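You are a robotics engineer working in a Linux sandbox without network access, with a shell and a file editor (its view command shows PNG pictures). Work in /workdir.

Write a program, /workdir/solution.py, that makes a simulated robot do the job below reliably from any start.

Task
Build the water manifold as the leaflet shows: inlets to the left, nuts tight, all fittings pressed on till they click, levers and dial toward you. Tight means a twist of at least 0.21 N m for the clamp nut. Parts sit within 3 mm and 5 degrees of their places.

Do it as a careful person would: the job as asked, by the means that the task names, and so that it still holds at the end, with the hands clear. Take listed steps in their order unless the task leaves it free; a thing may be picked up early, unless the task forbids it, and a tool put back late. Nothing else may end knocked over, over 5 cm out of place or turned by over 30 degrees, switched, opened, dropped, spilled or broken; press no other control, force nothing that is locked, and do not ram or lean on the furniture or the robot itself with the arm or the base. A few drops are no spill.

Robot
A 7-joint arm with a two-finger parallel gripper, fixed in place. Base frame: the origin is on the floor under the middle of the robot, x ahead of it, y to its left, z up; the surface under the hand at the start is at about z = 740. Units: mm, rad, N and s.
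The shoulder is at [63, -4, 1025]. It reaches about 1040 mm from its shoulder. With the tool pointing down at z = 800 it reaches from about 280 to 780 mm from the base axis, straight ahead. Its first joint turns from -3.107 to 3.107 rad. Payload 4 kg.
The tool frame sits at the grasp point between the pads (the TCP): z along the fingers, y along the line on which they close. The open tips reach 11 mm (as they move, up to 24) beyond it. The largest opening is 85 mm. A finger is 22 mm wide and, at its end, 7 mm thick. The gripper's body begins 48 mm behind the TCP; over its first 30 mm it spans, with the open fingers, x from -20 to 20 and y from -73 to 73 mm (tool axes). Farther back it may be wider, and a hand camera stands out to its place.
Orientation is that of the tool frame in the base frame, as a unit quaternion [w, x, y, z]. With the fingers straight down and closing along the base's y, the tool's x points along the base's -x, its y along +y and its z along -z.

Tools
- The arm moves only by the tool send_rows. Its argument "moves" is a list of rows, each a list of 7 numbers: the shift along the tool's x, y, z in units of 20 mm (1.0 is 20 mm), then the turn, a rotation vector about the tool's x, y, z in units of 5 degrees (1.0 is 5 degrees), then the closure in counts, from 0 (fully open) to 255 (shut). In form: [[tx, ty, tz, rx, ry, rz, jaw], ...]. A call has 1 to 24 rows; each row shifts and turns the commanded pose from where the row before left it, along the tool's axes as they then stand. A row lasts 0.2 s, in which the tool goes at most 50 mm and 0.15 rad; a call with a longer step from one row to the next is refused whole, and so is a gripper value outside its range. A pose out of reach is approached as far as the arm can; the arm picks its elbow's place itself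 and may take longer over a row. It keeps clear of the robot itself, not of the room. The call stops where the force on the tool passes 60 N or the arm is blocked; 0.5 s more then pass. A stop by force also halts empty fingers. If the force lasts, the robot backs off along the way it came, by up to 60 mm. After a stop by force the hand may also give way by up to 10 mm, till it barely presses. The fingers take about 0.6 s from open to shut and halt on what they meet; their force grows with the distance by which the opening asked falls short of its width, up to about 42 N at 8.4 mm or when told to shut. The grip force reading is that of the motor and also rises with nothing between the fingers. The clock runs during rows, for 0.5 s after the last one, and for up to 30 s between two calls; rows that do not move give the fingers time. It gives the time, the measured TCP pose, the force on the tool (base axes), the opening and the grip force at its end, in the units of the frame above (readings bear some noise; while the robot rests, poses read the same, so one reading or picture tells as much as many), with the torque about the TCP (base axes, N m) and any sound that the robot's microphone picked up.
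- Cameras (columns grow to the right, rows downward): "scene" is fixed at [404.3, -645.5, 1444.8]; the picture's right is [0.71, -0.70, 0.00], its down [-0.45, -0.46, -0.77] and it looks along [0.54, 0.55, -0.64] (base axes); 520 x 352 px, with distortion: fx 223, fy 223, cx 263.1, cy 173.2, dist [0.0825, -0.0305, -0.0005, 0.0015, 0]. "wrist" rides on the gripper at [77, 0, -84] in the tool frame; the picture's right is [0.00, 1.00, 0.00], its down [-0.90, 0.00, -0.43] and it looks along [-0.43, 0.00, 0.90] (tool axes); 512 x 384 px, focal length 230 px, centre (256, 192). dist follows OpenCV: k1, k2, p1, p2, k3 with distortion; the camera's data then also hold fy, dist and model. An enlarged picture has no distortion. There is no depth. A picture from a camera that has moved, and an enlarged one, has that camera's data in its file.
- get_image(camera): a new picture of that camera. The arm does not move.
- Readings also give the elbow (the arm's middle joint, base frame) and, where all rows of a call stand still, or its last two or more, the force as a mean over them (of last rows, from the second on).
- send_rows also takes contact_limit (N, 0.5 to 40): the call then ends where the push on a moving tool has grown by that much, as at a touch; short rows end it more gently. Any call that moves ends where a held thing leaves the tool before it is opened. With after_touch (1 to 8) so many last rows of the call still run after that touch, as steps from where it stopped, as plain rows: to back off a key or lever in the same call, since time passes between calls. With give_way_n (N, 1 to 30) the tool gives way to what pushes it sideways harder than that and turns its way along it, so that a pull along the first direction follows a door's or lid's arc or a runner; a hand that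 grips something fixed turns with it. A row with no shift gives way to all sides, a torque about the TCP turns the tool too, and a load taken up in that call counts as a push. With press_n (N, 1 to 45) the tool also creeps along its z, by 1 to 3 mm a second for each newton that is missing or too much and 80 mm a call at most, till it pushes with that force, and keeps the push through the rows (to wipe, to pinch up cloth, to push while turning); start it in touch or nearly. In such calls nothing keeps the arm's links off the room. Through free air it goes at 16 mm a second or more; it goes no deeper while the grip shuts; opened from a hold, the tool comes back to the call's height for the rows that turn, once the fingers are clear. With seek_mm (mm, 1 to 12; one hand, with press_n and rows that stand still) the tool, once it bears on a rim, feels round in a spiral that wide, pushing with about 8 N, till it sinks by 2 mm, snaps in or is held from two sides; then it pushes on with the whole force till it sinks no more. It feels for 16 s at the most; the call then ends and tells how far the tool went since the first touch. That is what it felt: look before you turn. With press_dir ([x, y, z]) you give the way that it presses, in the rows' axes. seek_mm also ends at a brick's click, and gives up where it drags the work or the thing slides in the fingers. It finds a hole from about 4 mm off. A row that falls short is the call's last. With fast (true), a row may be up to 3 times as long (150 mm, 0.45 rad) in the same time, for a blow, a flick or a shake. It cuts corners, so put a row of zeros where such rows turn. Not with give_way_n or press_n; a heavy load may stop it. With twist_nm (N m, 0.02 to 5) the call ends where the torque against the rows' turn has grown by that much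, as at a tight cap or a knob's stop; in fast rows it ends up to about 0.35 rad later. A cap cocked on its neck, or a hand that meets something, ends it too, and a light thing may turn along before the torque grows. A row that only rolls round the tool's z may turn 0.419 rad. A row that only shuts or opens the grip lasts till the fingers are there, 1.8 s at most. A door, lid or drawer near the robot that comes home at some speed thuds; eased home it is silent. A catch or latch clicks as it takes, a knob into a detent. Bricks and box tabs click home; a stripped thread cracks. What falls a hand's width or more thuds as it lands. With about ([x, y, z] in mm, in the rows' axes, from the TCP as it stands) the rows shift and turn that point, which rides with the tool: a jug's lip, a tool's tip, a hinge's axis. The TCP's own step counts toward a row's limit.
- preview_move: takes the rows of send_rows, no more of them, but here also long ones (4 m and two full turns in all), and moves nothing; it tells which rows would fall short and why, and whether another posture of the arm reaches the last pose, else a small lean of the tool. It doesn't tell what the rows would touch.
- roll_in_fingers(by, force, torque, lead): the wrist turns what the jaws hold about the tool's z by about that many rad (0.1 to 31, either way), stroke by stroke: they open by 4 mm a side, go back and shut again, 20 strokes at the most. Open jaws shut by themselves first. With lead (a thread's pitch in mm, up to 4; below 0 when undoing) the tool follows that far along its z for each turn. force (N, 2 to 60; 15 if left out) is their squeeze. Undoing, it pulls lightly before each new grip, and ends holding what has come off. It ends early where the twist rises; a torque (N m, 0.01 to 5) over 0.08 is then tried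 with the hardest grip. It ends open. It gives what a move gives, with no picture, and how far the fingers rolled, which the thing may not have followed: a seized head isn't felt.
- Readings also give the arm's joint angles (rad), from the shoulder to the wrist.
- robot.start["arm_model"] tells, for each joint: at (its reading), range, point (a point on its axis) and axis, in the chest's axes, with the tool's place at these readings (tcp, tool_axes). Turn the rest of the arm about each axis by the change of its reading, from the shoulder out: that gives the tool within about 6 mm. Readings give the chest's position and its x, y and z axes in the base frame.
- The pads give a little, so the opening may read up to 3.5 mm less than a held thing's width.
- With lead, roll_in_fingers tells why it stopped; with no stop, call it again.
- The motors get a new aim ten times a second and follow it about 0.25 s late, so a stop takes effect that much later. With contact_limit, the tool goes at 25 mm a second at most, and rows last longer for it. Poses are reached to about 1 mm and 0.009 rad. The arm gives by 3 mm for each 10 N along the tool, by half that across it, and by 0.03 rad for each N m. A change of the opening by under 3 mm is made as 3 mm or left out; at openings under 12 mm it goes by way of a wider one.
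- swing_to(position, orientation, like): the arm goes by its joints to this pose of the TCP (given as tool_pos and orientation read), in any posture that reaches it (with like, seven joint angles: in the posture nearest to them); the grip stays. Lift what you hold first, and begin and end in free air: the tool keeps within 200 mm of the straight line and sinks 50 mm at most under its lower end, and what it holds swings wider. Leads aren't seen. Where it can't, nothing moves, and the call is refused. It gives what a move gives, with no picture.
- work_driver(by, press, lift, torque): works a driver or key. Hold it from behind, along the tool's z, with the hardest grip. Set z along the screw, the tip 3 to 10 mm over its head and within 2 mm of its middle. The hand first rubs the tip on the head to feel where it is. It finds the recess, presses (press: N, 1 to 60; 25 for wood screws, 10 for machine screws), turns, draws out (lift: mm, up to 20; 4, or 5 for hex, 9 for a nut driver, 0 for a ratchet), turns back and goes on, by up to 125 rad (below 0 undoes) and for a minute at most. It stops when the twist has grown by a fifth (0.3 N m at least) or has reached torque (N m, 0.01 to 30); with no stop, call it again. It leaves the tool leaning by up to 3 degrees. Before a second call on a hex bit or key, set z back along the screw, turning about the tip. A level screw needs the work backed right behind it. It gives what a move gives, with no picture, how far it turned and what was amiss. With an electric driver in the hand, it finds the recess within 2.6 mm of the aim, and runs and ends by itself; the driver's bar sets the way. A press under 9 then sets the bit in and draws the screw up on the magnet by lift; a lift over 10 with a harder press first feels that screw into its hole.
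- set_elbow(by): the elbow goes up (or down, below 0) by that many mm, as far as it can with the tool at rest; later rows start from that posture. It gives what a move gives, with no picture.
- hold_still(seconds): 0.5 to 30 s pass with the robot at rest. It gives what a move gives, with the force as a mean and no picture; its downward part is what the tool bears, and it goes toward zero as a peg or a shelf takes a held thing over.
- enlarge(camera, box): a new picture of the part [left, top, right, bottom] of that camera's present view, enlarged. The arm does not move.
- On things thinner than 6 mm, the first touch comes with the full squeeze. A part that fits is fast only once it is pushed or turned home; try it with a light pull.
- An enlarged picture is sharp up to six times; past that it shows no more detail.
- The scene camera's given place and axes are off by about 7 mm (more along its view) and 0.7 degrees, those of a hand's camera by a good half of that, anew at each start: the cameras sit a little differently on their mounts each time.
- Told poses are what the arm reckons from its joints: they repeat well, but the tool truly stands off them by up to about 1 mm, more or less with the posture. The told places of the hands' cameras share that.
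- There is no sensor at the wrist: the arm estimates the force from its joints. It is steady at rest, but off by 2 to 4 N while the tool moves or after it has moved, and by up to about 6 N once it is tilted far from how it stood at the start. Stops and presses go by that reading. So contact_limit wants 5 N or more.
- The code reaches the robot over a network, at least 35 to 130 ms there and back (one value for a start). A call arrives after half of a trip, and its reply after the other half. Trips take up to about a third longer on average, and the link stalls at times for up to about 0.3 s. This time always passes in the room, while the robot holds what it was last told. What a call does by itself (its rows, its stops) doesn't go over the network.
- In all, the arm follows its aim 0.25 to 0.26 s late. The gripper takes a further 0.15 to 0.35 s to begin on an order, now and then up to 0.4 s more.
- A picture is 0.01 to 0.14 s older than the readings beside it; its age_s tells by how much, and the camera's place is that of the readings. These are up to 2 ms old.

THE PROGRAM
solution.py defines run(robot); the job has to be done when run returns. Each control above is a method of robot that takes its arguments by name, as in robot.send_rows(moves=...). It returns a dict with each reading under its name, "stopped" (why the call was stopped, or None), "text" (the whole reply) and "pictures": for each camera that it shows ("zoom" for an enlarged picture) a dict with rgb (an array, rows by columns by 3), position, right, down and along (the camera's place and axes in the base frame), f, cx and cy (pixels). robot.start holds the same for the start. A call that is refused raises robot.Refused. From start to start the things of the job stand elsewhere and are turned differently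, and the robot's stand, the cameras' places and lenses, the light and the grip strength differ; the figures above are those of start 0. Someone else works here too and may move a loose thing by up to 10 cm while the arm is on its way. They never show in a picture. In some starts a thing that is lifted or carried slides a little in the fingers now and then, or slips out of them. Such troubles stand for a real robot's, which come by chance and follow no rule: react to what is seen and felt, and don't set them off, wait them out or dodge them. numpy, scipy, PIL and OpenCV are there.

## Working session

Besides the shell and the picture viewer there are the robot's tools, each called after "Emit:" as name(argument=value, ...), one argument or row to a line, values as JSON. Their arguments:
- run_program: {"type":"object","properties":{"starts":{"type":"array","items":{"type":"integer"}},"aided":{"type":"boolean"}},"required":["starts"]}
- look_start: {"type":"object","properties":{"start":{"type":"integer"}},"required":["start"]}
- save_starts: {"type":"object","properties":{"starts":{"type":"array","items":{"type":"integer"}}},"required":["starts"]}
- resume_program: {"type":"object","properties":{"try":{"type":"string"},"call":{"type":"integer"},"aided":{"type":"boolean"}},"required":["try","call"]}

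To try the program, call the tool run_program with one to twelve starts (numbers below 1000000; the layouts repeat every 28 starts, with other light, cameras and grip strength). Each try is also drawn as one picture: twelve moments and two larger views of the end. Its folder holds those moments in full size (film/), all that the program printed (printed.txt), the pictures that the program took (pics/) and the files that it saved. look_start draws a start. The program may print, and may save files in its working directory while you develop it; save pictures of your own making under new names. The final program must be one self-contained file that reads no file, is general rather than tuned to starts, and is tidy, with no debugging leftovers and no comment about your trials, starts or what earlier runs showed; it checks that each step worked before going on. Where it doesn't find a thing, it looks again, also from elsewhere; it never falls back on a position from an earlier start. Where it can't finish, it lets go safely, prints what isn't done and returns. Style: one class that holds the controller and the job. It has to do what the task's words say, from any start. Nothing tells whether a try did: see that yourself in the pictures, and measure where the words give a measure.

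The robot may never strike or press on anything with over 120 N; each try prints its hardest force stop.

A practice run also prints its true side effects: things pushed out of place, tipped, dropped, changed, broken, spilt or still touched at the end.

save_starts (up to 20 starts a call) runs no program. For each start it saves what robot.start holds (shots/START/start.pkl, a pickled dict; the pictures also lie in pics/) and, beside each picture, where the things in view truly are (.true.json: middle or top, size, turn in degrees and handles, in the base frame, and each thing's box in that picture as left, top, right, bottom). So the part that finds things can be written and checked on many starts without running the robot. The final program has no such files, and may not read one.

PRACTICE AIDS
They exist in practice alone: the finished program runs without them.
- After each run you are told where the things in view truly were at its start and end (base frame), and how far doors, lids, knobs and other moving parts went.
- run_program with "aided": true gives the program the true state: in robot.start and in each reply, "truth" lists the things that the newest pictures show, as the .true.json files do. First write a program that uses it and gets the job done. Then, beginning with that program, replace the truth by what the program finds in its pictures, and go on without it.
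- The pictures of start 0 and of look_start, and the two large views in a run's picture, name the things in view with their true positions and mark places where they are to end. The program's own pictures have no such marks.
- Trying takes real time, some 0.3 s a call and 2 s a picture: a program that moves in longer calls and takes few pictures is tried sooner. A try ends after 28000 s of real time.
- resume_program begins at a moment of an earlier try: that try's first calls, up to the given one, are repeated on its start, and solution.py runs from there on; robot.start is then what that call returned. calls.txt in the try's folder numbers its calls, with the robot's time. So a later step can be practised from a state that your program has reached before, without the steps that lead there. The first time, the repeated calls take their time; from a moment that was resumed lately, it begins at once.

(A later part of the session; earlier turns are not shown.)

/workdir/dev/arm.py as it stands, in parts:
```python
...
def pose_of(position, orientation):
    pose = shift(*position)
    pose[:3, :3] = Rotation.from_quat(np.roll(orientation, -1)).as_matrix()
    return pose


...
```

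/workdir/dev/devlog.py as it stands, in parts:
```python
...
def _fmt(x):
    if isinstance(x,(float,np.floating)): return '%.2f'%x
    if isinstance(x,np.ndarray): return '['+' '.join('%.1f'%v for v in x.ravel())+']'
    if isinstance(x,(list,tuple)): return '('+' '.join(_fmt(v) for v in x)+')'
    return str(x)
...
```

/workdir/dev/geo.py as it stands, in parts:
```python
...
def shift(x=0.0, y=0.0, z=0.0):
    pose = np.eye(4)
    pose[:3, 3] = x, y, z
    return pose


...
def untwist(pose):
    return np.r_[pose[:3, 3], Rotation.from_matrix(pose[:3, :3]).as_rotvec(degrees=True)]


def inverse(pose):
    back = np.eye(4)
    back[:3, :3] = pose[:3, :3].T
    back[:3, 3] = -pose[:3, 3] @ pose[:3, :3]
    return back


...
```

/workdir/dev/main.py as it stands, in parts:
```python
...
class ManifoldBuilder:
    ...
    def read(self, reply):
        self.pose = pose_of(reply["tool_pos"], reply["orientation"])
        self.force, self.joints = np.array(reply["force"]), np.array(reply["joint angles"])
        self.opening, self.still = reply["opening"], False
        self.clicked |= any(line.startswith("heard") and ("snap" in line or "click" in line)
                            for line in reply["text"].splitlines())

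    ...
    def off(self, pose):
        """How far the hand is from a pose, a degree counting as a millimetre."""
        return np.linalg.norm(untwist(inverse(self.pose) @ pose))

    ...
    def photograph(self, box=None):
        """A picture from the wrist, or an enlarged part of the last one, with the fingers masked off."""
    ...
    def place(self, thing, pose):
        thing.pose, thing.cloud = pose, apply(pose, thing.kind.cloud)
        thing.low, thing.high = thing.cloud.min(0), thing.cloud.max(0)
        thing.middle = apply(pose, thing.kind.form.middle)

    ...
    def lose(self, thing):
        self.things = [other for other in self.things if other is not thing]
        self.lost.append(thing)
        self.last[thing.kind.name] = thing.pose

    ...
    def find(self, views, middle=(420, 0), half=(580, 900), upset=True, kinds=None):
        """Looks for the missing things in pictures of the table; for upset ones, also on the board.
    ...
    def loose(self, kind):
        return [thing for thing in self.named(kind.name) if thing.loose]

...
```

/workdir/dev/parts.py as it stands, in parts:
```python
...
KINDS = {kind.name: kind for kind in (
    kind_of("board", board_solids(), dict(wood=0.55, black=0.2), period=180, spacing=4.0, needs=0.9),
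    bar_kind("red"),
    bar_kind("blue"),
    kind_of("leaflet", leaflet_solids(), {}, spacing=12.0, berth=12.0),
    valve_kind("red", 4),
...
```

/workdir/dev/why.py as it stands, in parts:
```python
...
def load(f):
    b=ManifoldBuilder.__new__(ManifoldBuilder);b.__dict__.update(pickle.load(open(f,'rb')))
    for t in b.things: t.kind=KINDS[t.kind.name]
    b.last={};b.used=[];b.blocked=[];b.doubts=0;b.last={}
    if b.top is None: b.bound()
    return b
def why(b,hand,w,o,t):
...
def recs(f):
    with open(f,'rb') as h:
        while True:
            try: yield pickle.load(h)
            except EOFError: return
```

```bash
cd /workdir; sed -n 115,150p runs/048_start126/calls.txt | tr '\n' ';'; ls runs/048_start126/pics | grep png | tr '\n' ' '; cat dev/mont.py; cat dev/devlog.py; cat dev/build.sh; cat dev/rp3.py dev/why.py
```

```text
115 172.7 s send_rows;116 173.7 s send_rows;117 174.6 s send_rows;118 175.6 s send_rows;119 179.5 s send_rows;120 180.7 s send_rows;121 182.1 s send_rows;122 183.3 s send_rows;123 183.3 s get_image;124 183.4 s enlarge;125 185.1 s send_rows;126 188.2 s send_rows;127 191.0 s send_rows;128 191.0 s get_image;129 191.1 s enlarge;130 192.7 s send_rows;131 195.5 s send_rows;132 196.4 s send_rows;133 197.4 s send_rows;134 199.3 s send_rows;135 201.3 s send_rows;136 203.2 s send_rows;137 204.4 s send_rows;138 205.7 s send_rows;139 206.7 s send_rows;140 209.9 s send_rows;141 213.1 s send_rows;142 214.8 s send_rows;143 214.8 s get_image;144 214.9 s enlarge;145 216.4 s send_rows;146 217.6 s send_rows;147 218.5 s send_rows;148 219.4 s send_rows;149 220.4 s send_rows;150 223.1 s send_rows;000_scene.png 000_wrist.png 004_wrist.png 005_zoom.png 006_zoom.png 008_wrist.png 009_zoom.png 010_zoom.png 013_wrist.png 014_zoom.png 015_zoom.png 020_wrist.png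 021_zoom.png 022_zoom.png 027_wrist.png 028_zoom.png 029_zoom.png 035_wrist.png 037_wrist.png 043_wrist.png 047_wrist.png 049_wrist.png 059_wrist.png 075_wrist.png 087_wrist.png 090_wrist.png 103_wrist.png 115_wrist.png 120_wrist.png 121_zoom.png 135_wrist.png 136_zoom.png 147_wrist.png 148_zoom.png 153_wrist.png 154_zoom.png 170_wrist.png 171_zoom.png 185_wrist.png 186_zoom.png 196_wrist.png 197_zoom.png 211_wrist.png 212_zoom.png 213_zoom.png 215_wrist.png 216_zoom.png 218_zoom.png 220_wrist.png 221_zoom.png 222_zoom.png 225_wrist.png 226_zoom.png 227_zoom.png 230_wrist.png 231_zoom.png 232_zoom.png 234_wrist.png 235_zoom.png 236_zoom.png 242_wrist.png 243_zoom.png 244_zoom.png 247_wrist.png 248_zoom.png 249_zoom.png 253_wrist.png 254_zoom.png 255_zoom.png 257_wrist.png 258_zoom.png 259_zoom.png 262_wrist.png 263_zoom.png 264_zoom.png 266_wrist.png 267_zoom.png 268_zoom.png 270_wrist.png 271_zoom.png 272_zoom.png 276_wrist.png 277_zoom.png 278_zoom.png 284_wrist.png 285_zoom.png 288_wrist.png 289_zoom.png 290_zoom.png 293_wrist.png 294_zoom.png 295_zoom.png 297_wrist.png 298_zoom.png 299_zoom.png 305_wrist.png 306_zoom.png 307_zoom.png 310_wrist.png 311_zoom.png 312_zoom.png 314_wrist.png 315_zoom.png 316_zoom.png 322_wrist.png 323_zoom.png 324_zoom.png 329_wrist.png 330_zoom.png 331_zoom.png 337_wrist.png 338_zoom.png 339_zoom.png 341_wrist.png 342_zoom.png 343_zoom.png 346_wrist.png 347_zoom.png 348_zoom.png 350_wrist.png 351_zoom.png 352_zoom.png 354_wrist.png 355_zoom.png 356_zoom.png 358_wrist.png 359_zoom.png 360_zoom.png 366_wrist.png 367_zoom.png 368_zoom.png 370_wrist.png 371_zoom.png 372_zoom.png 374_wrist.png 375_zoom.png 376_zoom.png 378_wrist.png 379_zoom.png 380_zoom.png 382_wrist.png 383_zoom.png 384_zoom.png 389_wrist.png 390_zoom.png 391_zoom.png 393_wrist.png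 394_zoom.png 395_zoom.png 397_wrist.png 398_zoom.png 399_zoom.png 405_wrist.png 406_zoom.png 407_zoom.png 411_wrist.png 412_zoom.png 413_zoom.png 418_wrist.png 419_zoom.png 420_zoom.png 422_wrist.png 423_zoom.png 424_zoom.png 426_wrist.png 427_zoom.png 428_zoom.png 430_wrist.png 431_zoom.png 432_zoom.png 434_wrist.png 435_zoom.png 436_zoom.png 440_wrist.png 441_zoom.png 442_zoom.png 448_wrist.png 449_zoom.png 452_wrist.png 453_zoom.png 454_zoom.png 456_wrist.png 457_zoom.png 458_zoom.png 460_wrist.png 461_zoom.png 462_zoom.png import sys
from PIL import Image, ImageDraw
def mont(files,cols,out='/tmp/a.png',scale=1):
    ims=[Image.open(f).convert('RGB') for f in files]
    if scale!=1: ims=[m.resize((int(m.width*scale),int(m.height*scale)),Image.LANCZOS) for m in ims]
    w=max(m.width for m in ims);h=max(m.height for m in ims)
    W=Image.new('RGB',(w*cols,h*((len(ims)+cols-1)//cols)))
    for i,m in enumerate(ims):
        ImageDraw.Draw(m).text((3,3),files[i].split('/')[-1],fill=(255,255,0))
        W.paste(m,(w*(i%cols),h*(i//cols)))
    W.save(out)
if __name__=='__main__':
    mont(sys.argv[3:],int(sys.argv[1]),scale=float(sys.argv[2]))
import os,time,pickle,traceback,sys
cv2.setNumThreads(1)
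def _fmt(x):
    if isinstance(x,(float,np.floating)): return '%.2f'%x
    if isinstance(x,np.ndarray): return '['+' '.join('%.1f'%v for v in x.ravel())+']'
    if isinstance(x,(list,tuple)): return '('+' '.join(_fmt(v) for v in x)+')'
    return str(x)
def LOG(*a):
    with open('log.txt','a') as f: f.write('#%d %ds p%d '%(DEV.n,DEV.t,DEV.pics)+' '.join(_fmt(x) for x in a)+'\n')
class DEV:
    n=0;t=0;pics=0;t0=time.time();fits=0;charts=0;troubles=0;stop_at=99;draw=True
    known=('t','tool_pos','orientation','force','ft_torque','opening','finger_force','joint angles','elbow','chest position','chest axes','mean force','fingers rolled','strokes')
    def call(s,control,args,reply):
        DEV.n+=1;DEV.t=reply.get('t',DEV.t)
        r={k:v for k,v in reply.items() if k!='pictures'}
        r['pictures']={k:{**p,'rgb':cv2.imencode('.png',p['rgb'])[1]} for k,p in (reply.get('pictures') or {}).items() if control in('get_image','enlarge')}
        if r['pictures']: DEV.pics+=1
        if DEV.n==1: pickle.dump(s.robot.start,open('rec.pkl','wb'))
        with open('rec.pkl','ab') as f: pickle.dump((control,args,r),f)
        heard=[l for l in reply.get('text','').splitlines() if l.startswith('heard')]
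        if heard or (reply.get('stopped') and 'contact_limit' not in args and control!='roll_in_fingers'): LOG('  >',control,reply['stopped'],heard,s.force)
    def fit(s,kind,pose,views,values,found):
        if not DEV.draw: return
        v=views[-1];line=outline(kind.form,inverse(v.pose)@pose,v,s.hiders(v,kind.form,pose,None) if 0 else ())
        im=v.rgb.copy()
        for p in line.pixels: cv2.circle(im,tuple(np.round(p*16).astype(int)),8,(0,255,0),-1,cv2.LINE_8,4)
        cv2.putText(im,'%s %.2f #%d'%(kind.name,found,DEV.n),(4,14),0,.5,(255,255,0))
        os.makedirs('fits',exist_ok=True);DEV.fits+=1
        cv2.imwrite('fits/%04d_%03d_%s_%02d.jpg'%(DEV.n,DEV.fits,kind.name.replace(' ',''),found*100),im[...,::-1])
    def chart(s,ch):
        t=ch.tones;im=np.clip(150*np.exp(t[...,:1])*(1+np.dstack([1.5*t[...,1]-t[...,2],-1.5*t[...,1]-t[...,2],2*t[...,2]])),0,255).astype('u1').copy()
        cv2.drawContours(im,cv2.findContours((~ch.free&(ch.source>=0)).astype('u1'),0,1)[0],-1,(0,255,0),1)
        DEV.charts+=1;cv2.imwrite('chart%d.jpg'%DEV.charts,im[...,::-1])
    def plan(s,p):
        h=p.hold.hand;LOG('plan',p.thing.kind.name,p.thing.middle,'mount' if p.seat is not None else 'rake' if p.spot is None else ('to',p.spot[:3,3],'up' if upright(p.spot) else 'lying'),'yaw %d lean %d'%(heading(h[:3,1])+90,np.degrees(np.arccos(min(1,-h[2,2])))),'w',p.hold.opening,'q',s.joints[[2,4,5,6]])
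    stress=0;rng=None;dropped=0
    kinds=('bar',);span=(-60,90)
    def drop(s,step,plan):
        if DEV.rng is None: DEV.rng=np.random.default_rng(int(abs(s.named('board')[0].pose[1,3])*1000))
        r=DEV.rng;t=s.held
        if DEV.dropped>=1 or plan.seat is None or not any(k in t.kind.name for k in DEV.kinds) or r.random()>DEV.stress: return
        DEV.dropped+=1;B=s.named('board')[0].pose;hand=s.named(step.base)[0].pose@plan.seat@inverse(s.grasp)
        side=unit((s.pose[:3,3]-hand[:3,3])*(1,1,0));goal=shift(0,0,s.table+(137 if 'bar' in t.kind.name else 105)-hand[2,3])@hand
        at=r.uniform(*DEV.span);goal=shift(*((at+35)*side))@goal@turn(Z,r.uniform(-4,4))
        for h in range(0,100,20):
            g=shift(0,0,h)@goal
            if joints_for(s.arm,g) is not None and s.room_at(g)>12 and s.room_at(shift(*(-70*side))@g)>12: break
        else: return
        s.travel(g);s.held=None;s.jaw=3*(85-s.hold.width-5.);s.move(shift(*(-70*side))@g,stride=25)
        s.call('hold_still',seconds=1);s.place(t,s.pose@s.grasp);s.lose(t);LOG('FORCED',t.kind.name,at,apply(inverse(B),t.middle))
        raise InterruptedError
    def tolerant(s,step):
        DEV.dropped=0
        try: s.do_step(step)
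        except RuntimeError:
            DEV.trouble()
            if 'bar' in step.kind.name: raise
        return True
    def trouble():
        DEV.troubles+=1;LOG('TROUBLE',repr(sys.exc_info()[1])[:200],[(f.name,f.lineno) for f in traceback.extract_tb(sys.exc_info()[2])][-4:])
    def step(s,i):
        LOG('== step',i,STEPS[i].kind.name,'cpu',time.process_time())
        pickle.dump({**{k:v for k,v in s.__dict__.items() if k not in('robot','plain')},'things':[Record(**{**t.__dict__,'seen':None}) for t in s.things]},open('state%d.pkl'%i,'wb'))
        if i>=DEV.stop_at: raise RuntimeError('dev stop')
    def end():
        LOG('end');print('troubles',DEV.troubles,'calls',DEV.n,'t',int(DEV.t),'cpu',int(time.process_time()),'wall',int(time.time()-DEV.t0))
#!/bin/bash
# build.sh [final | "python lines for the dev build"]
cd /workdir/dev
if [ "$1" = final ]; then cat head.py geo.py arm.py parts.py find.py main.py | grep -v '  #D$' > ../solution.py
else { echo "import os;os.environ['OPENBLAS_NUM_THREADS']='1'"; cat geo.py arm.py parts.py find.py main.py devlog.py; echo "$1"; } > ../solution.py; fi
python3 -m py_compile ../solution.py
# rp3.py RUNDIR : replays a run and dumps state + views at each find(upset) / inspect call to /tmp/cases/<run>.pkl (read with cases())
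import pickle,sys,os
run_dir=os.path.abspath(sys.argv[1])
exec(open(run_dir+'/solution.py').read());os.makedirs('/tmp/cases',exist_ok=True);w='/tmp/rp%d'%os.getpid();os.makedirs(w);os.chdir(w);DEV.draw=False
h=open(run_dir+'/rec.pkl','rb')
class Fake:
    class Refused(Exception): pass
    start=pickle.load(h)
    def __getattr__(s,name):
        def f(**a):
            c,args,r=pickle.load(h);assert c==name,(c,name,DEV.n)
            for p in r['pictures'].values(): p['rgb']=cv2.imdecode(p['rgb'],1)
            return r
        return f
out=open('/tmp/cases/%s.pkl'%os.path.basename(run_dir),'wb')
def snap(s,tag,**k):
    st={a:v for a,v in s.__dict__.items() if a not in('robot','plain')}
    def slim(v): return Record(**{**v.__dict__,'tones':None,'rgb':cv2.imencode('.png',v.rgb)[1],'clear':cv2.imencode('.png',v.clear)[1]})
    st['things']=[Record(kind=t.kind.name,pose=t.pose,loose=t.loose) for t in s.things];st['held']=None
    st['lost']=[Record(kind=t.kind.name,pose=t.pose,loose=t.loose) for t in s.lost]
    k['views']=[slim(v) for v in k['views']];pickle.dump((tag,DEV.n,st,k),out);out.flush()
fd=ManifoldBuilder.find
def f2(s,views,*a,**k):
    if k.get('upset',True): snap(s,'find',views=views,args=a)
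    return fd(s,views,*a,**k)
ManifoldBuilder.find=f2
try: run(Fake())
except (EOFError,AssertionError) as e: print('ended',repr(e))
os.system('rm -rf '+w)
import pickle,time,os,sys,collections
exec(open('/workdir/solution.py').read());os.chdir('/tmp');DEV.draw=False
def load(f):
    b=ManifoldBuilder.__new__(ManifoldBuilder);b.__dict__.update(pickle.load(open(f,'rb')))
    for t in b.things: t.kind=KINDS[t.kind.name]
    b.last={};b.used=[];b.blocked=[];b.doubts=0;b.last={}
    if b.top is None: b.bound()
    return b
def why(b,hand,w,o,t):
    hover=hand@shift(0,0,-HOVER);f=hand_form(w,o);c=apply(hand,f.corners)
    for n,p in (('ik',hand),('ikhover',hover),('iklift',shift(0,0,25)@hand)):
        if joints_for(b.arm,p) is None: return n
    if c[f.corners[:,2]<-40,2].min()-b.table<12: return 'body'
    if np.max(c[:,:2]@b.room[:,:2].T+b.room[:,2])>115: return 'outside'
    for n,p,m in (('gap',hand,2),('gaphover',hover,12)):
        for x in b.things:
            if x is not t and b.gap(f,p,[y for y in b.things if y is not x])<m: return n+':'+x.kind.name
    return 'ok%.0f'%b.burden(hand,w,o,t)
def reasons(b,t,purpose):
    C=collections.Counter()
    for h in holds_of(t.kind.pinches,t.pose,b.table+1.5,purpose=='mount'):
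        if purpose=='stand' and (-h.hand[:3,2]@t.pose[:3,2]<np.cos(np.radians(67)) or abs(h.hand[:3,1]@t.pose[:3,2])>.15): continue
        C['self' if distance(hand_form(h.width+3,h.opening),apply(inverse(h.hand),t.cloud)).min()<=.2 else why(b,h.hand,h.width,h.opening,t)]+=1
    return dict(C)
def cases(f):
    with open(f,'rb') as h:
        while True:
            try: tag,n,st,k=pickle.load(h)
            except EOFError: return
            b=ManifoldBuilder.__new__(ManifoldBuilder);b.__dict__.update(st)
            for t in b.things+b.lost: t.kind=KINDS[t.kind];b.place(t,t.pose)
            b.__dict__.setdefault('last',{t.kind.name:t.pose for t in b.lost} or {'blue bar':b.named('board')[0].pose})
            for v in k['views']: v.rgb=cv2.imdecode(v.rgb,1);v.clear=cv2.imdecode(v.clear,0);v.tones=tones_of(v.rgb,v.grey)
            yield tag,n,b,k
def recs(f):
    with open(f,'rb') as h:
        while True:
            try: yield pickle.load(h)
            except EOFError: return
```

```bash
cd /workdir; cat dev/geo.py
```

```text
import heapq
from contextlib import suppress
from functools import lru_cache, partial
from itertools import chain, islice, product
from types import SimpleNamespace as Record

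import cv2
import numpy as np
from numpy.lib.stride_tricks import sliding_window_view
from scipy import ndimage
from scipy.spatial import ConvexHull, cKDTree
from scipy.spatial.transform import Rotation

# ---------------------------------------------------------------- poses (4 x 4, mm and degrees)

X, Y, Z = np.eye(3)


def shift(x=0.0, y=0.0, z=0.0):
    pose = np.eye(4)
    pose[:3, 3] = x, y, z
    return pose


def turn(axis, degrees):
    pose = np.eye(4)
    pose[:3, :3] = cv2.Rodrigues(np.radians(degrees) * np.asarray(axis, float))[0]
    return pose


def twist(six):
    """A small pose from a shift and a rotation vector in degrees."""
    return shift(*six[:3]) @ turn(six[3:], 1.0)


def untwist(pose):
    return np.r_[pose[:3, 3], Rotation.from_matrix(pose[:3, :3]).as_rotvec(degrees=True)]


def inverse(pose):
    back = np.eye(4)
    back[:3, :3] = pose[:3, :3].T
    back[:3, 3] = -pose[:3, 3] @ pose[:3, :3]
    return back


def apply(pose, points):
    return np.asarray(points, float) @ pose[:3, :3].T + pose[:3, 3]


def unit(vectors):
    return vectors / np.maximum(np.linalg.norm(vectors, axis=-1, keepdims=True), 1e-9)


def between(first, last, spacing=25.0):
    """Poses on the straight way from one pose, which is left out, to another that is turned alike."""
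    offset = last[:3, 3] - first[:3, 3]
    parts = np.linspace(-1, 0, int(np.linalg.norm(offset) / spacing + 1.95))[1:]
    return [shift(*(part * offset)) @ last for part in parts]


def heading(vector):
    return np.degrees(np.arctan2(vector[1], vector[0]))


def wrap(degrees):
    return (degrees + 180) % 360 - 180


# ---------------------------------------------------------------- shapes made of convex solids

# Paint: (log brightness, red-green, blue-yellow) against the table.
PAINTS = dict(none=(0, 0, 0), red=(-0.2, 0.5, -0.25), blue=(-0.2, -0.15, 0.4), brass=(-0.1, 0.13, -0.33),
              copper=(0, 0.3, -0.25), wood=(0.1, 0.07, -0.13), black=(-1.2, 0, 0), hole=(-1.2, 0, 0),
              white=(0.5, 0, 0), paper=(0.5, 0, 0), steel=(0, 0, 0))
PAINT = {name: index for index, name in enumerate(PAINTS)}
TONES = np.array(list(PAINTS.values()))


def prism(paint, section, low, high, taper=1.0, at=None):
    """A convex section drawn along z from low to high, its top scaled by taper."""
    section = np.asarray(section, float)
    ends = [np.c_[section * scale, np.full(len(section), z)] for scale, z in ((1.0, low), (taper, high))]
    corners = np.vstack(ends)
    return PAINT[paint], corners if at is None else apply(at, corners)


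def rod(paint, radius, low, high, taper=1.0, at=None, sides=24):
    angles = np.arange(sides) * 2 * np.pi / sides
    return prism(paint, radius * np.c_[np.cos(angles), np.sin(angles)], low, high, taper, at)


def block(paint, xs, ys, zs, at=None):
    (x0, x1), (y0, y1) = sorted(xs), sorted(ys)
    return prism(paint, [(x0, y0), (x1, y0), (x1, y1), (x0, y1)], *zs, at=at)


def shape(solids):
    """Collects the faces and edges of solids for drawing, ray casting and distances."""
    planes, first, ends, faces, owner = [], [], [], [], []
    for index, (_, corners) in enumerate(solids):
        n, base = len(corners) // 2, len(planes)
        low, high = corners[:n], corners[n:]
        up = np.cross(low[1] - low[0], low[2] - low[1])
        normals = unit(np.vstack([np.cross(np.roll(low, -1, 0) - low, high - low), up, up]))
        anchors = np.vstack([low, low[0], high[0]])
        normals *= np.sign(np.sum(normals * (anchors - corners.mean(0)), 1))[:, None]
        first.append(base)
        planes.extend(np.c_[normals, -np.sum(normals * anchors, 1)])
        for i in range(n):
            j = (i + 1) % n
            ends += [(low[i], low[j]), (high[i], high[j]), (low[j], high[j])]
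            faces += [(base + i, base + n), (base + i, base + n + 1), (base + i, base + j)]
            owner += [index] * 3
    planes, faces = np.array(planes), np.array(faces)
    sharp = np.sum(planes[faces[:, 0], :3] * planes[faces[:, 1], :3], 1) < 0.75
    corners = np.vstack([c for _, c in solids])
    middle = (corners.min(0) + corners.max(0)) / 2
    return Record(solids=solids, paints=np.array([p for p, _ in solids]), planes=planes, first=np.array(first),
                  ends=np.array(ends), faces=faces, owner=np.array(owner), sharp=sharp, corners=corners,
                  middle=middle, radius=np.linalg.norm(corners - middle, axis=1).max())


def cast(form, eye, rays):
    """The solid that each ray meets first (-1: none), and how many ray lengths away."""
    slope = rays @ form.planes[:, :3].T
    slope[np.abs(slope) < 1e-9] = 1e-9
    cross = -(form.planes[:, :3] @ eye + form.planes[:, 3]) / slope
    enter = np.maximum.reduceat(np.where(slope < 0, cross, -np.inf), form.first, axis=1)
    leave = np.minimum.reduceat(np.where(slope > 0, cross, np.inf), form.first, axis=1)
    enter[(enter > leave) | (enter < 0)] = np.inf
    depth = enter.min(1)
    return np.where(np.isfinite(depth), enter.argmin(1), -1), depth


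def distance(form, points):
    """A lower bound of each point's distance from a shape, below 0 inside it."""
    heights = points @ form.planes[:, :3].T + form.planes[:, 3]
    return np.maximum.reduceat(heights, form.first, axis=1).min(1)


# ---------------------------------------------------------------- pictures

def project(view, points):
    """Pixels of points that are given in the camera's frame."""
    return view.f * points[..., :2] / np.maximum(points[..., 2:], 1.0) + view.centre


def rays_of(view, pixels):
    return np.concatenate([(pixels - view.centre) / view.f, np.ones(pixels.shape[:-1] + (1,))], -1)


def sample(image, pixels):
    pixels = pixels.astype(np.float32)
    return cv2.remap(image, pixels[..., 0], pixels[..., 1], cv2.INTER_LINEAR, borderMode=cv2.BORDER_REPLICATE)


def shown(view, points):
    """Which points of the camera's frame lie in the picture and beside the fingers."""
    pixels = np.clip(project(view, points), 0, view.size - 1).astype(int)
    return (points[..., 2] > 20) & (view.clear[pixels[..., 1], pixels[..., 0]] > 0)


def tones_of(rgb, grey):
    """Brightness and two colour differences, with the table's grey as zero."""
    r, g, b = np.moveaxis(cv2.GaussianBlur(rgb.astype(np.float32), (0, 0), 0.7) / grey.astype(np.float32), -1, 0)
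    total = r + g + b + 0.3
    return np.dstack([np.log(total / 3.3), (r - g) / total, (b - (r + g) / 2) / total])


def outline(form, seen_at, view, hiders=(), most=450):
    """Points on a shape's visible edges, with their normals in the picture and the paints on both sides."""
    back = inverse(seen_at)
    eye = back[:3, 3]
    facing = (form.planes[:, :3] @ eye + form.planes[:, 3] > 0)[form.faces]
    edges = np.flatnonzero((facing[:, 0] != facing[:, 1]) | (facing.all(1) & form.sharp))
    ends = project(view, apply(seen_at, form.ends[edges]))
    lengths = np.minimum(np.linalg.norm(ends[:, 1] - ends[:, 0], axis=1), 2000.0) + 1e-6
    marks = np.arange(0.5, lengths.sum(), max(2.0, lengths.sum() / (4 * most)))
    which = np.searchsorted(np.cumsum(lengths), marks)
    share = 1 - (np.cumsum(lengths)[which] - marks) / lengths[which]
    edge = edges[which]
    points = form.ends[edge, 0] + share[:, None] * (form.ends[edge, 1] - form.ends[edge, 0])
    local = apply(seen_at, points)
    pixels = project(view, local)
    normals = unit(ends[which, 1] - ends[which, 0])[:, ::-1] * (1, -1)
    keep = np.flatnonzero(shown(view, local))
    keep = keep[::len(keep) // (2 * most) + 1]
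    for other, other_at in ((form, seen_at), *hiders):
        other_back = inverse(other_at)
        slack = 1 - 0.7 / local[keep, 2] if other is form else 1 - 3.0 / local[keep, 2]
        keep = keep[cast(other, other_back[:3, 3], local[keep] @ other_back[:3, :3].T)[1] > slack]
    sides = [cast(form, eye, rays_of(view, pixels[keep] + s * normals[keep]) @ back[:3, :3].T)[0] for s in (-1.2, 1.2)]
    paints = np.where(np.array(sides) < 0, PAINT["none"], form.paints[np.array(sides)]).T
    crease = facing[edge[keep]].all(1) & (sides[0] == sides[1]) & (sides[0] == form.owner[edge[keep]])
    useful = (paints[:, 0] != paints[:, 1]) | (crease & ~TONES[paints[:, 0], 1:].any(1))
    keep = keep[useful]
    return Record(points=points[keep], pixels=pixels[keep], normals=normals[keep], paints=paints[useful],
                  scale=view.f / local[keep, 2], crease=crease[useful])


def find_edges(line, view, reach):
    """Looks across each outline point, up to reach mm, for the step that its two paints should make."""
    span = np.maximum(reach * line.scale, 2.5)
    steps = np.arange(-np.ceil(span.max()) - 2, np.ceil(span.max()) + 2.1, 0.5)
    across = line.pixels[:, None] + steps[:, None] * line.normals[:, None]
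    along = line.normals[:, None, ::-1] * (1, -1)
    profile = sum(sample(view.tones, across + k * along) for k in (-1.2, 0, 1.2)) / 3
    slope, steps = profile[:, 4:] - profile[:, :-4], steps[2:-2]
    step = TONES[line.paints[:, 1]] - TONES[line.paints[:, 0]]
    coloured = np.linalg.norm(step[:, 1:], axis=1) > 0.1
    dark = (TONES[line.paints, 0] < -1).sum(1) == 1
    step[:, 0] *= np.where(coloured & ~dark, 0.0, 0.3)
    strength = np.einsum("nsc,nc->ns", slope * (0.3, 1, 1), unit(step))
    plain = ~coloured & ~dark
    strength[plain] = np.linalg.norm(slope[plain] * (0.4, 1, 1), axis=2)
    rated = np.sqrt(np.maximum(strength, 0)) * np.exp(-0.35 * (steps / span[:, None]) ** 2)
    peak = (strength[:, 1:-1] >= strength[:, :-2]) & (strength[:, 1:-1] >= strength[:, 2:])
    rated = np.where(peak & (np.abs(steps[1:-1]) <= span[:, None]), rated[:, 1:-1], 0)
    rows, best = np.arange(len(rated)), rated.argmax(1) + 1
    before, top, after = (strength[rows, best + k] for k in (-1, 0, 1))
    offset = steps[best] + 0.25 * np.clip((after - before) / np.maximum(2 * top - before - after, 1e-6), -1, 1)
    weight = np.clip((top - 0.012) / 0.04, 0, 1) * (rated.max(1) > 0) * np.where(line.crease, 0.5, 1)
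    return offset, weight


def align(sights, values, spread, reaches=(5, 3, 1.5, 1)):
    """Adjusts values, which are expected within a spread of zero, till shapes' edges lie on the pictures' edges.

    Each sight is (shape, view, function from the values to the shape's pose in the camera, hiders).
    Gives the values and the share of the outline that was found.
    """
    values, found = np.array(values, float), 0.0
    stiffness = np.diag(1.0 / np.asarray(spread, float) ** 2)
    for reach in reaches:
        slopes, misses, weights, scales, worth = [], [], [], [], []
        for form, view, placed, hiders in sights:
            line = outline(form, placed(values), view, hiders)
            if len(line.points) < 5:
                continue
            offset, weight = find_edges(line, view, reach)
            moved = [project(view, apply(placed(values + 0.01 * d), line.points)) for d in np.eye(len(values))]
            slopes.append(np.sum((np.array(moved) - line.pixels) * line.normals, 2).T / 0.01)
            misses.append(offset)
            weights.append(weight)
            scales.append(line.scale)
            worth.append(np.where(line.crease, 0.3, 1))
        if not slopes:
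            return values, 0.0
        slope, miss, weight, scale, worth = map(np.concatenate, (slopes, misses, weights, scales, worth))
        change = np.zeros(len(values))
        for width in np.geomspace(reach, 0.3 * reach, 6):
            trust = 0.1 * weight / (1 + ((miss - slope @ change) / np.maximum(width * scale, 0.7)) ** 2) ** 2
            change = np.linalg.solve(slope.T * trust @ slope + stiffness, slope.T @ (trust * miss) - stiffness @ values)
        values = values + change
        near = np.abs(miss - slope @ change) < np.maximum(0.7 * scale, 1.0)
        found = float(np.average(near & (weight > 0.1), weights=worth))
    return values, found
```

```bash
cd /workdir/runs/048_start126/pics; python3 ../../../dev/mont.py 3 0.85 153_wrist.png 154_zoom.png 170_wrist.png 171_zoom.png 185_wrist.png 186_zoom.png 196_wrist.png 197_zoom.png 211_wrist.png 212_zoom.png 213_zoom.png 215_wrist.png; cat ../../../dev/arm.py | head -70
```

```text
# ---------------------------------------------------------------- the arm

def pose_of(position, orientation):
    pose = shift(*position)
    pose[:3, :3] = Rotation.from_quat(np.roll(orientation, -1)).as_matrix()
    return pose


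def hand_at(point, yaw, lean=0.0):
    """The tool pointing down, camera toward yaw, its fingers leaning toward the camera's side."""
    return shift(*point) @ turn(Z, yaw) @ turn(X, 180) @ turn(Y, lean)


def fingertip(opening):
    """How far the fingertips stand beyond the TCP."""
    return np.sqrt(57.5 ** 2 - (opening / 2 - 5.5) ** 2) - 33


def arm_of(start):
    model = start["arm_model"]
    chest = shift(*start["chest position"])
    chest[:3, :3] = np.array(start["chest axes"]).T
    arm = Record(at=np.array(model["at"]), points=apply(chest, model["point"]),
                 axes=unit(np.array(model["axis"]) @ chest[:3, :3].T),
                 tool=pose_of(start["tool_pos"], start["orientation"]))
    arm.upper, arm.fore = (np.linalg.norm(arm.points[i + 2] - arm.points[i]) for i in (1, 3))
    arm.wrist = apply(inverse(arm.tool), arm.points[5])
    return arm


def forward(arm, joints):
    """The tool's pose, and a point and the axis of each joint."""
    moved, points, axes = np.eye(4), [], []
    for point, axis, angle in zip(arm.points, arm.axes, np.degrees(joints - arm.at)):
        points.append(apply(moved, point))
        axes.append(moved[:3, :3] @ axis)
        moved = moved @ turn(axis, angle)
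        moved[:3, 3] = points[-1] - moved[:3, :3] @ point
    return moved @ arm.tool, np.array(points), np.array(axes)


def slack(joints):
    """How far a posture is from the nearest end of the joints' working ranges, in rad."""
    return min(np.min(joints - (-3.0, -2.2, -1, 0.15, -2.2, 0.05, -3.0)),
               np.min((3.0, 2.2, 1, 2.53, 2.2, 2.04, 3.0) - joints))


def joints_for(arm, pose):
    """The elbow-up posture for a pose of the tool, or None where it is out of reach."""
    wrist = apply(pose, arm.wrist)
    aim = wrist - (*arm.points[0, :2], arm.points[1, 2])
    if np.linalg.norm(aim) > arm.upper + arm.fore - 5:
        return None
    for _ in range(3):
        bend = np.arccos(np.clip((aim @ aim - arm.upper ** 2 - arm.fore ** 2) / (2 * arm.upper * arm.fore), -1, 1))
        pitch = np.arctan2(np.hypot(*aim[:2]), aim[2]) - np.arctan2(arm.fore * np.sin(bend),
                                                                   arm.upper + arm.fore * np.cos(bend))
        joints = np.array([np.arctan2(aim[1], aim[0]), pitch, 0, bend, 0, 0, 0])
        straight, points, axes = forward(arm, joints)
        aim = aim + wrist - points[5]
    basis = np.array([np.cross(axes[5], axes[4]), axes[5], axes[4]])
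    m = basis @ pose[:3, :3] @ straight[:3, :3].T @ basis.T
    joints[4:] = (np.arctan2(m[1, 2], m[0, 2]), np.arccos(np.clip(m[2, 2], -1, 1)),
                  np.arctan2(m[2, 1], -m[2, 0]) * np.sign(axes[4] @ axes[6]))
    return joints if slack(joints) > 0 else None
```

View /tmp/a.png

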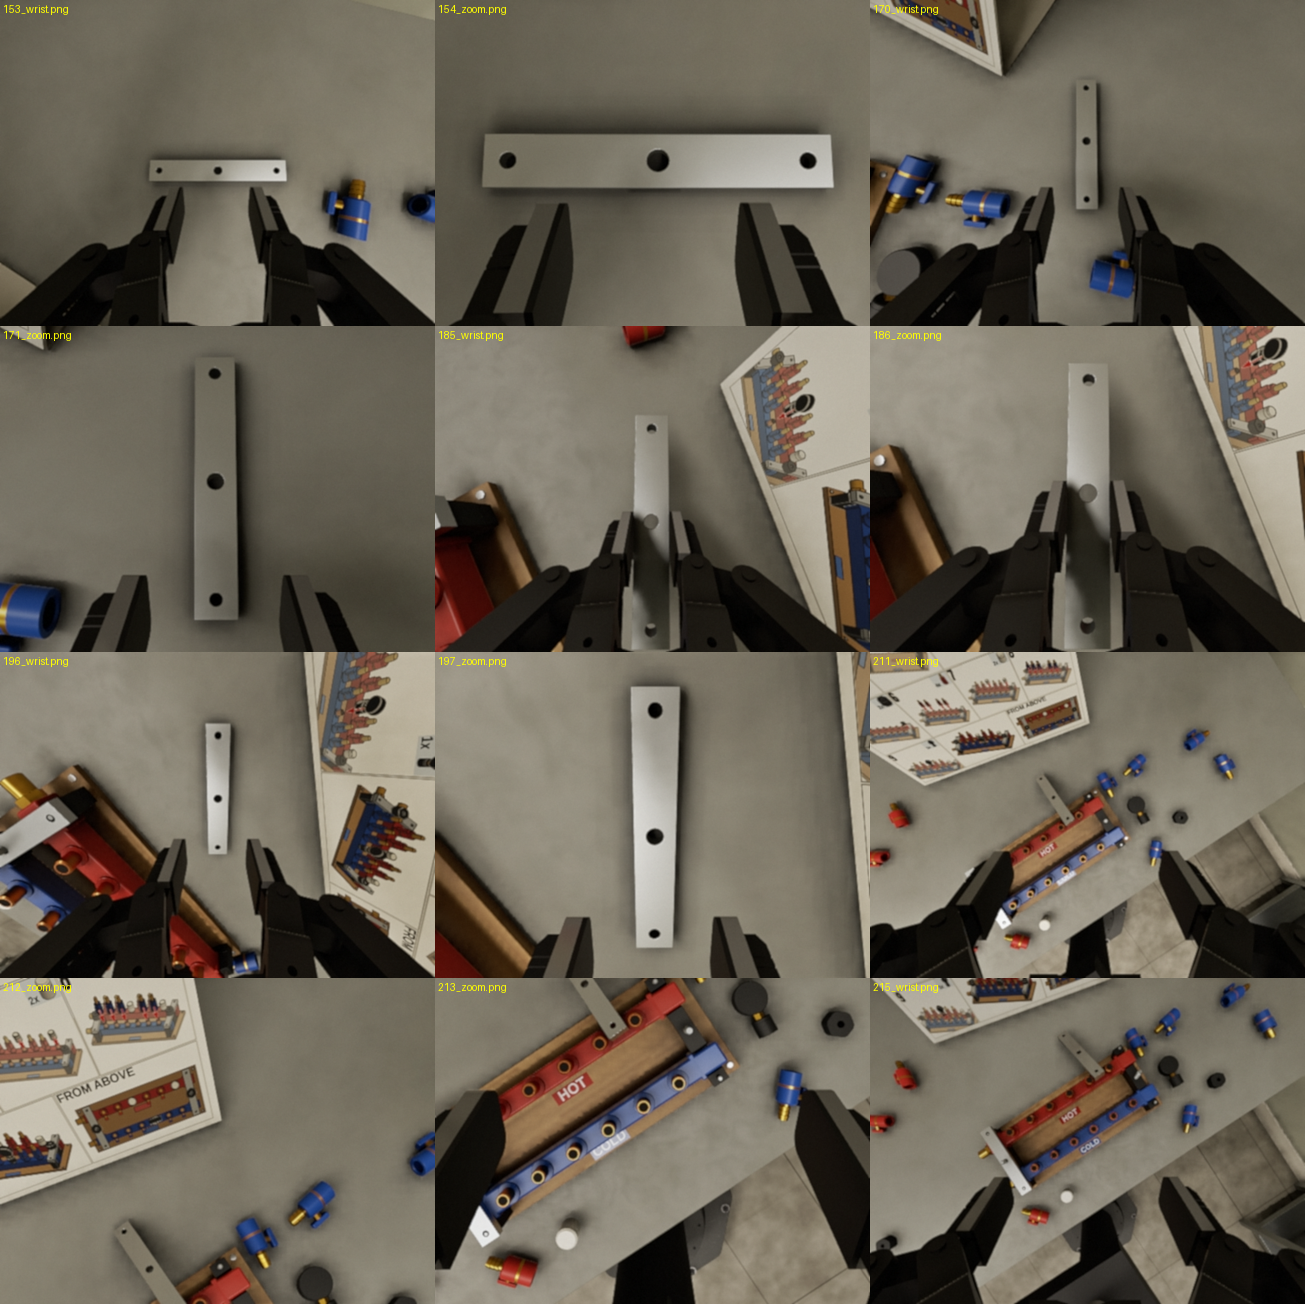

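```bash
cd /workdir; dev/build.sh "DEV.stop_at=4"
```

```text
(no output)
```

Emit:
run_program(
  starts=[126],
)

```text
start 126: the program ran to its end; ended at 302 s after 201 calls; force stops 0; side effects: none; picture: runs/049_start126/film.png
truly, at the start (base frame, mm): red manifold bar middle [637.0, -182.0, 762.0], turned -90.0 degrees; blue manifold bar middle [568.0, -197.0, 762.0], turned -90.0 degrees; clamp strap middle [523.0, 83.0, 745.0], turned -84.0 degrees; clamp strap middle [638.0, -636.0, 745.0], turned 16.0 degrees; red push-fit valve middle [740.0, 53.0, 751.0], turned 81.0 degrees; red push-fit valve middle [333.0, -16.0, 751.0], turned 129.0 degrees; white stop cap middle [673.0, 265.0, 753.0], turned 170.0 degrees; red push-fit valve middle [381.0, 91.0, 751.0], turned -156.0 degrees; red push-fit valve middle [685.0, 155.0, 751.0], turned 145.0 degrees; white stop cap middle [333.0, -101.0, 753.0], turned 139.0 degrees; blue push-fit valve middle [323.0, -411.0, 751.0], turned -134.0 degrees; blue push-fit valve middle [500.0, -637.0, 751.0], turned 1.0 degrees; blue push-fit valve middle [520.0, -479.0, 751.0], turned -171.0 degrees; pressure gauge middle [433.0, -431.0, 751.0], turned 84.0 degrees; blue push-fit valve middle [522.0, -407.0, 751.0], turned -97.0 degrees; blue push-fit valve middle [403.0, -661.0, 751.0], turned -96.0 degrees
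truly, at the end (base frame, mm): red manifold bar middle [500.0, -188.0, 786.0], turned -90.0 degrees; blue manifold bar middle [419.0, -187.0, 786.0], turned -90.0 degrees; clamp strap middle [461.0, -50.0, 795.0], turned 0.0 degrees; clamp strap middle [461.0, -350.0, 795.0], turned 0.0 degrees; red push-fit valve middle [740.0, 53.0, 751.0], turned 81.0 degrees; red push-fit valve middle [333.0, -16.0, 751.0], turned 129.0 degrees; white stop cap middle [673.0, 265.0, 753.0], turned 170.0 degrees; red push-fit valve middle [381.0, 91.0, 751.0], turned -156.0 degrees; red push-fit valve middle [685.0, 155.0, 751.0], turned 145.0 degrees; white stop cap middle [333.0, -101.0, 753.0], turned 139.0 degrees; blue push-fit valve middle [323.0, -411.0, 751.0], turned -134.0 degrees; blue push-fit valve middle [500.0, -637.0, 751.0], turned 1.0 degrees; blue push-fit valve middle [520.0, -479.0, 751.0], turned -171.0 degrees; pressure gauge middle [433.0, -431.0, 751.0], turned 84.0 degrees; blue push-fit valve middle [522.0, -407.0, 751.0], turned -97.0 degrees; blue push-fit valve middle [403.0, -661.0, 751.0], turned -96.0 degrees
Not finished: dev stop. Still to be put in: nut, nut, red valve, red valve, red valve, red valve, cap, cap, blue valve, blue valve, blue valve, blue valve, blue valve, gauge
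troubles 1 calls 201 t 302 cpu 28 wall 250
```

```bash
cd /workdir; cat runs/048_start126/pics/211_wrist.json; echo; cat runs/048_start126/pics/212_zoom.json; echo; cat runs/049_start126/log.txt | tail -32; ls runs/049_start126; for d in runs/0[2-4]*; do [ -f $d/log.txt ] && grep -H "DROP\|FORCED" $d/log.txt; done | awk '{print $4,$5,$6}' | sed 's/\[.*//; s/[-0-9.]*$//' | sort | uniq -c
```

```text
{"position": [496.5, -328.2, 1220.0], "right": [-0.5549, -0.8319, -0.002], "down": [-0.8319, 0.5548, 0.0095], "along": [-0.0068, 0.0069, -1.0], "f": 230.4, "cx": 256.0, "cy": 192.0, "age_s": 0.025}
{"position": [496.5, -328.2, 1219.9], "right": [-0.5548, -0.832, -0.0019], "down": [-0.8319, 0.5547, 0.0096], "along": [-0.0069, 0.0069, -1.0], "f": 460.8, "cx": 256.0, "cy": 384.0, "age_s": 0.028}
#87 144s p25 grasp blue bar [-0.2 -2.1 -0.0 -0.0 -0.3 0.1] 0.77
#87 144s p25 aim blue bar [421.0 -199.0 763.5] [0.0 0.0 0.0] 0.80
#94 154s p25 enter blue bar (0 0) 21.29 21.70 [0.4 -0.1] [0.4 0.1 0.9]
#98 157s p26 inspect blue bar [0.1 0.2 1.4 -0.0 -0.0 0.2] 0.54
#98 157s p26 == step 2 strap cpu 24.22
#98 157s p26 plan strap [522.4 83.1 744.7] mount yaw -83 lean 0 w 37 q [0.4 -0.2 0.9 -0.9]
#103 163s p28 plan strap [523.7 84.3 744.7] mount yaw -83 lean 0 w 37 q [0.3 -0.2 0.9 -1.4]
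#110 172s p28 pick strap 22.00 [-0.1 -0.4 -0.1 0.1 0.4 0.0]
#117 182s p30 grasp strap [1.1 -1.6 0.3 -0.5 -0.7 0.2] 0.93
#117 182s p30 aim strap [461.5 -49.3 789.5] [-0.4 -0.1 -0.0] 0.81
#123 188s p30 wiggle 1.50 -0.32 [1.1 0.4 -25.5 0.2 -0.5 0.1]
#124 193s p30 enter strap (0 0) 25.18 25.20 [-0.2 1.1] [-4.8 2.6 6.7]
#130 198s p32 inspect strap [-0.1 -0.2 1.3 -0.0 0.2 0.2] 0.92
#130 198s p32 == step 3 strap cpu 25.15
#130 198s p32 plan strap [637.9 -637.0 744.7] rake yaw -74 lean 35 w 40 q [-0.1 0.0 0.9 0.1]
#135 206s p34 plan strap [639.2 -636.0 744.7] rake yaw -74 lean 35 w 40 q [0.5 -0.1 0.7 -0.6]
#144 221s p34 plan strap [619.8 -568.8 744.7] (to [640.0 -120.0 739.7] up) yaw 15 lean 35 w 37 q [0.5 -0.1 0.6 -0.7]
#150 232s p36 plan strap [621.4 -567.5 744.7] (to [640.0 -120.0 739.7] up) yaw 14 lean 35 w 37 q [-0.3 -0.3 1.3 1.4]
#158 242s p36 pick strap 22.00 [-0.5 -0.1 0.4 0.1 0.4 0.0]
#164 250s p38 grasp strap [0.2 -0.4 -0.0 -0.0 0.0 0.2] 0.89
#167 255s p38 down [-0.2 -0.1 0.2] [0.3 0.8 0.3] [1.6 0.4 0.6]
#170 259s p38 plan strap [640.0 -120.0 744.7] mount yaw 60 lean 0 w 37 q [-0.5 -0.2 1.0 1.8]
#174 262s p40 plan strap [640.4 -119.8 744.7] mount yaw 60 lean 0 w 37 q [-0.2 0.1 1.1 1.2]
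#179 269s p40 pick strap 22.00 [-0.2 1.3 -0.4 -0.1 -0.3 -0.3]
#185 277s p42 grasp strap [-0.1 -1.7 1.6 -0.4 0.1 0.3] 0.92
#185 277s p42 aim strap [461.5 -349.1 789.5] [1.4 0.2 0.0] 0.78
#191 285s p42 wiggle 1.50 17.60 [-0.1 0.1 -7.6 0.0 0.1 -0.2]
#192 290s p42 enter strap (0 0) 25.10 25.20 [0.0 0.1] [-3.9 2.0 7.8]
#199 296s p44 inspect strap [-0.0 0.2 0.6 -0.0 -0.2 -0.2] 0.96
#199 296s p44 == step 4 nut cpu 28.24
#199 296s p44 TROUBLE RuntimeError('dev stop') ((build 2003) (step 2083))
#201 302s p44 end
calls.txt
chart1.jpg
chart2.jpg
film
film.png
fits
log.txt
pics
printed.txt
rec.pkl
solution.py
state0.pkl
state1.pkl
state2.pkl
state3.pkl
state4.pkl
      5 DROP blue bar
     20 DROP blue valve
      3 DROP cap 
      2 DROP gauge 
      4 DROP red bar
     47 DROP red valve
      7 DROP strap 
     23 FORCED blue bar
      4 FORCED blue valve
      2 FORCED cap board
      1 FORCED gauge board
      1 FORCED gauge table
     11 FORCED nut 
      2 FORCED nut board
      2 FORCED nut table
      3 FORCED red bar
      2 FORCED red valve
      9 FORCED strap 
      1 FORCED strap board
      2 FORCED strap table
```

```bash
cd /workdir; cat > dev/off.py <<'EOF'
# off.py: views from a final-build try's pics
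exec(open('/workdir/dev/why.py').read())
import json,glob
from PIL import Image
def offline(state,picdir,rec):
    b=load(state);start=next(recs(rec))
    p=start['pictures']['wrist'];cam=shift(*p['position']);cam[:3,:3]=np.array([p['right'],p['down'],p['along']]).T
    b.cam=inverse(pose_of(start['tool_pos'],start['orientation']))@cam;b.picdir=picdir
    return b
def view_of(b,n,opening=85):
    f=glob.glob('%s/%03d_*.png'%(b.picdir,n))[0];j=json.load(open(f[:-3]+'json'));j['rgb']=np.array(Image.open(f).convert('RGB'))
    cam=shift(*j['position']);cam[:3,:3]=Rotation.from_matrix(np.array([j['right'],j['down'],j['along']]).T).as_matrix()
    b.pose=cam@inverse(b.cam);b.opening=opening
    b.call=lambda c,**a:{'pictures':{'wrist':j,'zoom':j}}
    if 'wrist' in f: return b.photograph()
    s=j['f']/b.plain.f;l=256-j['cx']/s;t=192-j['cy']/s
    return b.photograph([round(l),round(t),round(l+512/s),round(t+384/s)])
EOF
cat > /tmp/c126.py <<'EOF'
exec(open('/workdir/dev/off.py').read())
b=offline('/workdir/runs/049_start126/state3.pkl','/workdir/runs/048_start126/pics','/workdir/runs/049_start126/rec.pkl')
LOG=lambda *a:print(*[_fmt(x) for x in a])
t=b.loose(KINDS['strap'])[0];b.place(t,shift(560,-280,850));b.lose(t)
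views=[view_of(b,n) for n in (211,212,213,215,216,218,220,221,222)]
t0=time.time();h=b.find(views,(560,-280,850),(320,320));print(time.time()-t0)
for t in b.loose(KINDS['strap']): print(t.middle,untwist(t.pose))
for r,t in h: print(r,t.middle,untwist(t.pose))
EOF
timeout 200 python3 /tmp/c126.py; grep -h "DROP strap\|FORCED strap" runs/0*/log.txt | head -30; grep -l "DROP strap\|FORCED strap" runs/0*/log.txt
```

```text
find strap ((1.08 0) (1.02 2) (0.92 0) (0.85 10))
1.6594884395599365
1.0804231947021574 [ 421.16661436 -206.12779168  793.48864298] [ 4.21166614e+02 -2.06127792e+02  7.88463643e+02  7.08220640e-06
  8.10072558e-06  8.96707362e+01]
1.0210641879505582 [ 422.01481019 -160.65222743  798.15644885] [ 421.96387796 -160.40510767  793.13778741    2.67314451   -1.74854134
   89.64955573]
0.9152389810947662 [ 420.59734421 -158.5219907   793.48864742] [ 4.20597344e+02 -1.58521991e+02  7.88463647e+02  5.55925449e-07
 -4.52823953e-07  8.77759627e+01]
0.8494633241773629 [ 427.98587006 -201.43271307  800.71481597] [ 427.41515485 -202.09981497  795.76710092   -0.85769672   11.14300396
   89.849556  ]
#132 210s p36 FORCED strap table [599.7 386.9 820.6]
#179 271s p47 FORCED strap board [375.5 384.1 849.7]
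#138 212s p36 FORCED strap table [169.0 597.7 789.7]
#157 223s p40 DROP strap [769.4 191.6 831.5]
#193 284s p44 DROP strap [551.0 -244.1 860.1]
#182 309s p38 DROP strap [217.4 499.3 867.8]
#252 353s p63 DROP strap [780.5 190.1 793.7]
#107 177s p28 FORCED strap -29.00 [-32.6 204.5 103.3]
#191 289s p48 FORCED strap -1.89 [-23.7 -178.5 103.7]
#163 233s p50 FORCED strap 27.46 [-3.1 143.9 103.6]
#188 262s p58 DROP strap [249.8 503.0 832.6]
#283 384s p78 FORCED strap 11.93 [-15.7 -133.5 104.4]
#111 178s p28 FORCED strap -6.13 [-12.4 188.9 104.1]
#163 246s p42 FORCED strap 35.62 [0.6 -148.9 104.1]
#133 206s p32 FORCED strap -25.76 [4.7 210.1 103.8]
#114 179s p28 FORCED strap 1.78 [-10.1 181.4 104.4]
#444 778s p87 DROP strap [620.8 140.9 790.9]
#1842 3396s p310 DROP strap [461.4 99.9 835.8]
#143 248s p35 FORCED strap 13.35 [-9.5 130.3 104.6]
runs/028_start20/log.txt
runs/028_start25/log.txt
runs/029_start52/log.txt
runs/032_start68/log.txt
runs/033_start48/log.txt
runs/033_start52/log.txt
runs/041_start48/log.txt
runs/041_start52/log.txt
runs/041_start55/log.txt
runs/041_start57/log.txt
runs/041_start64/log.txt
runs/041_start70/log.txt
```

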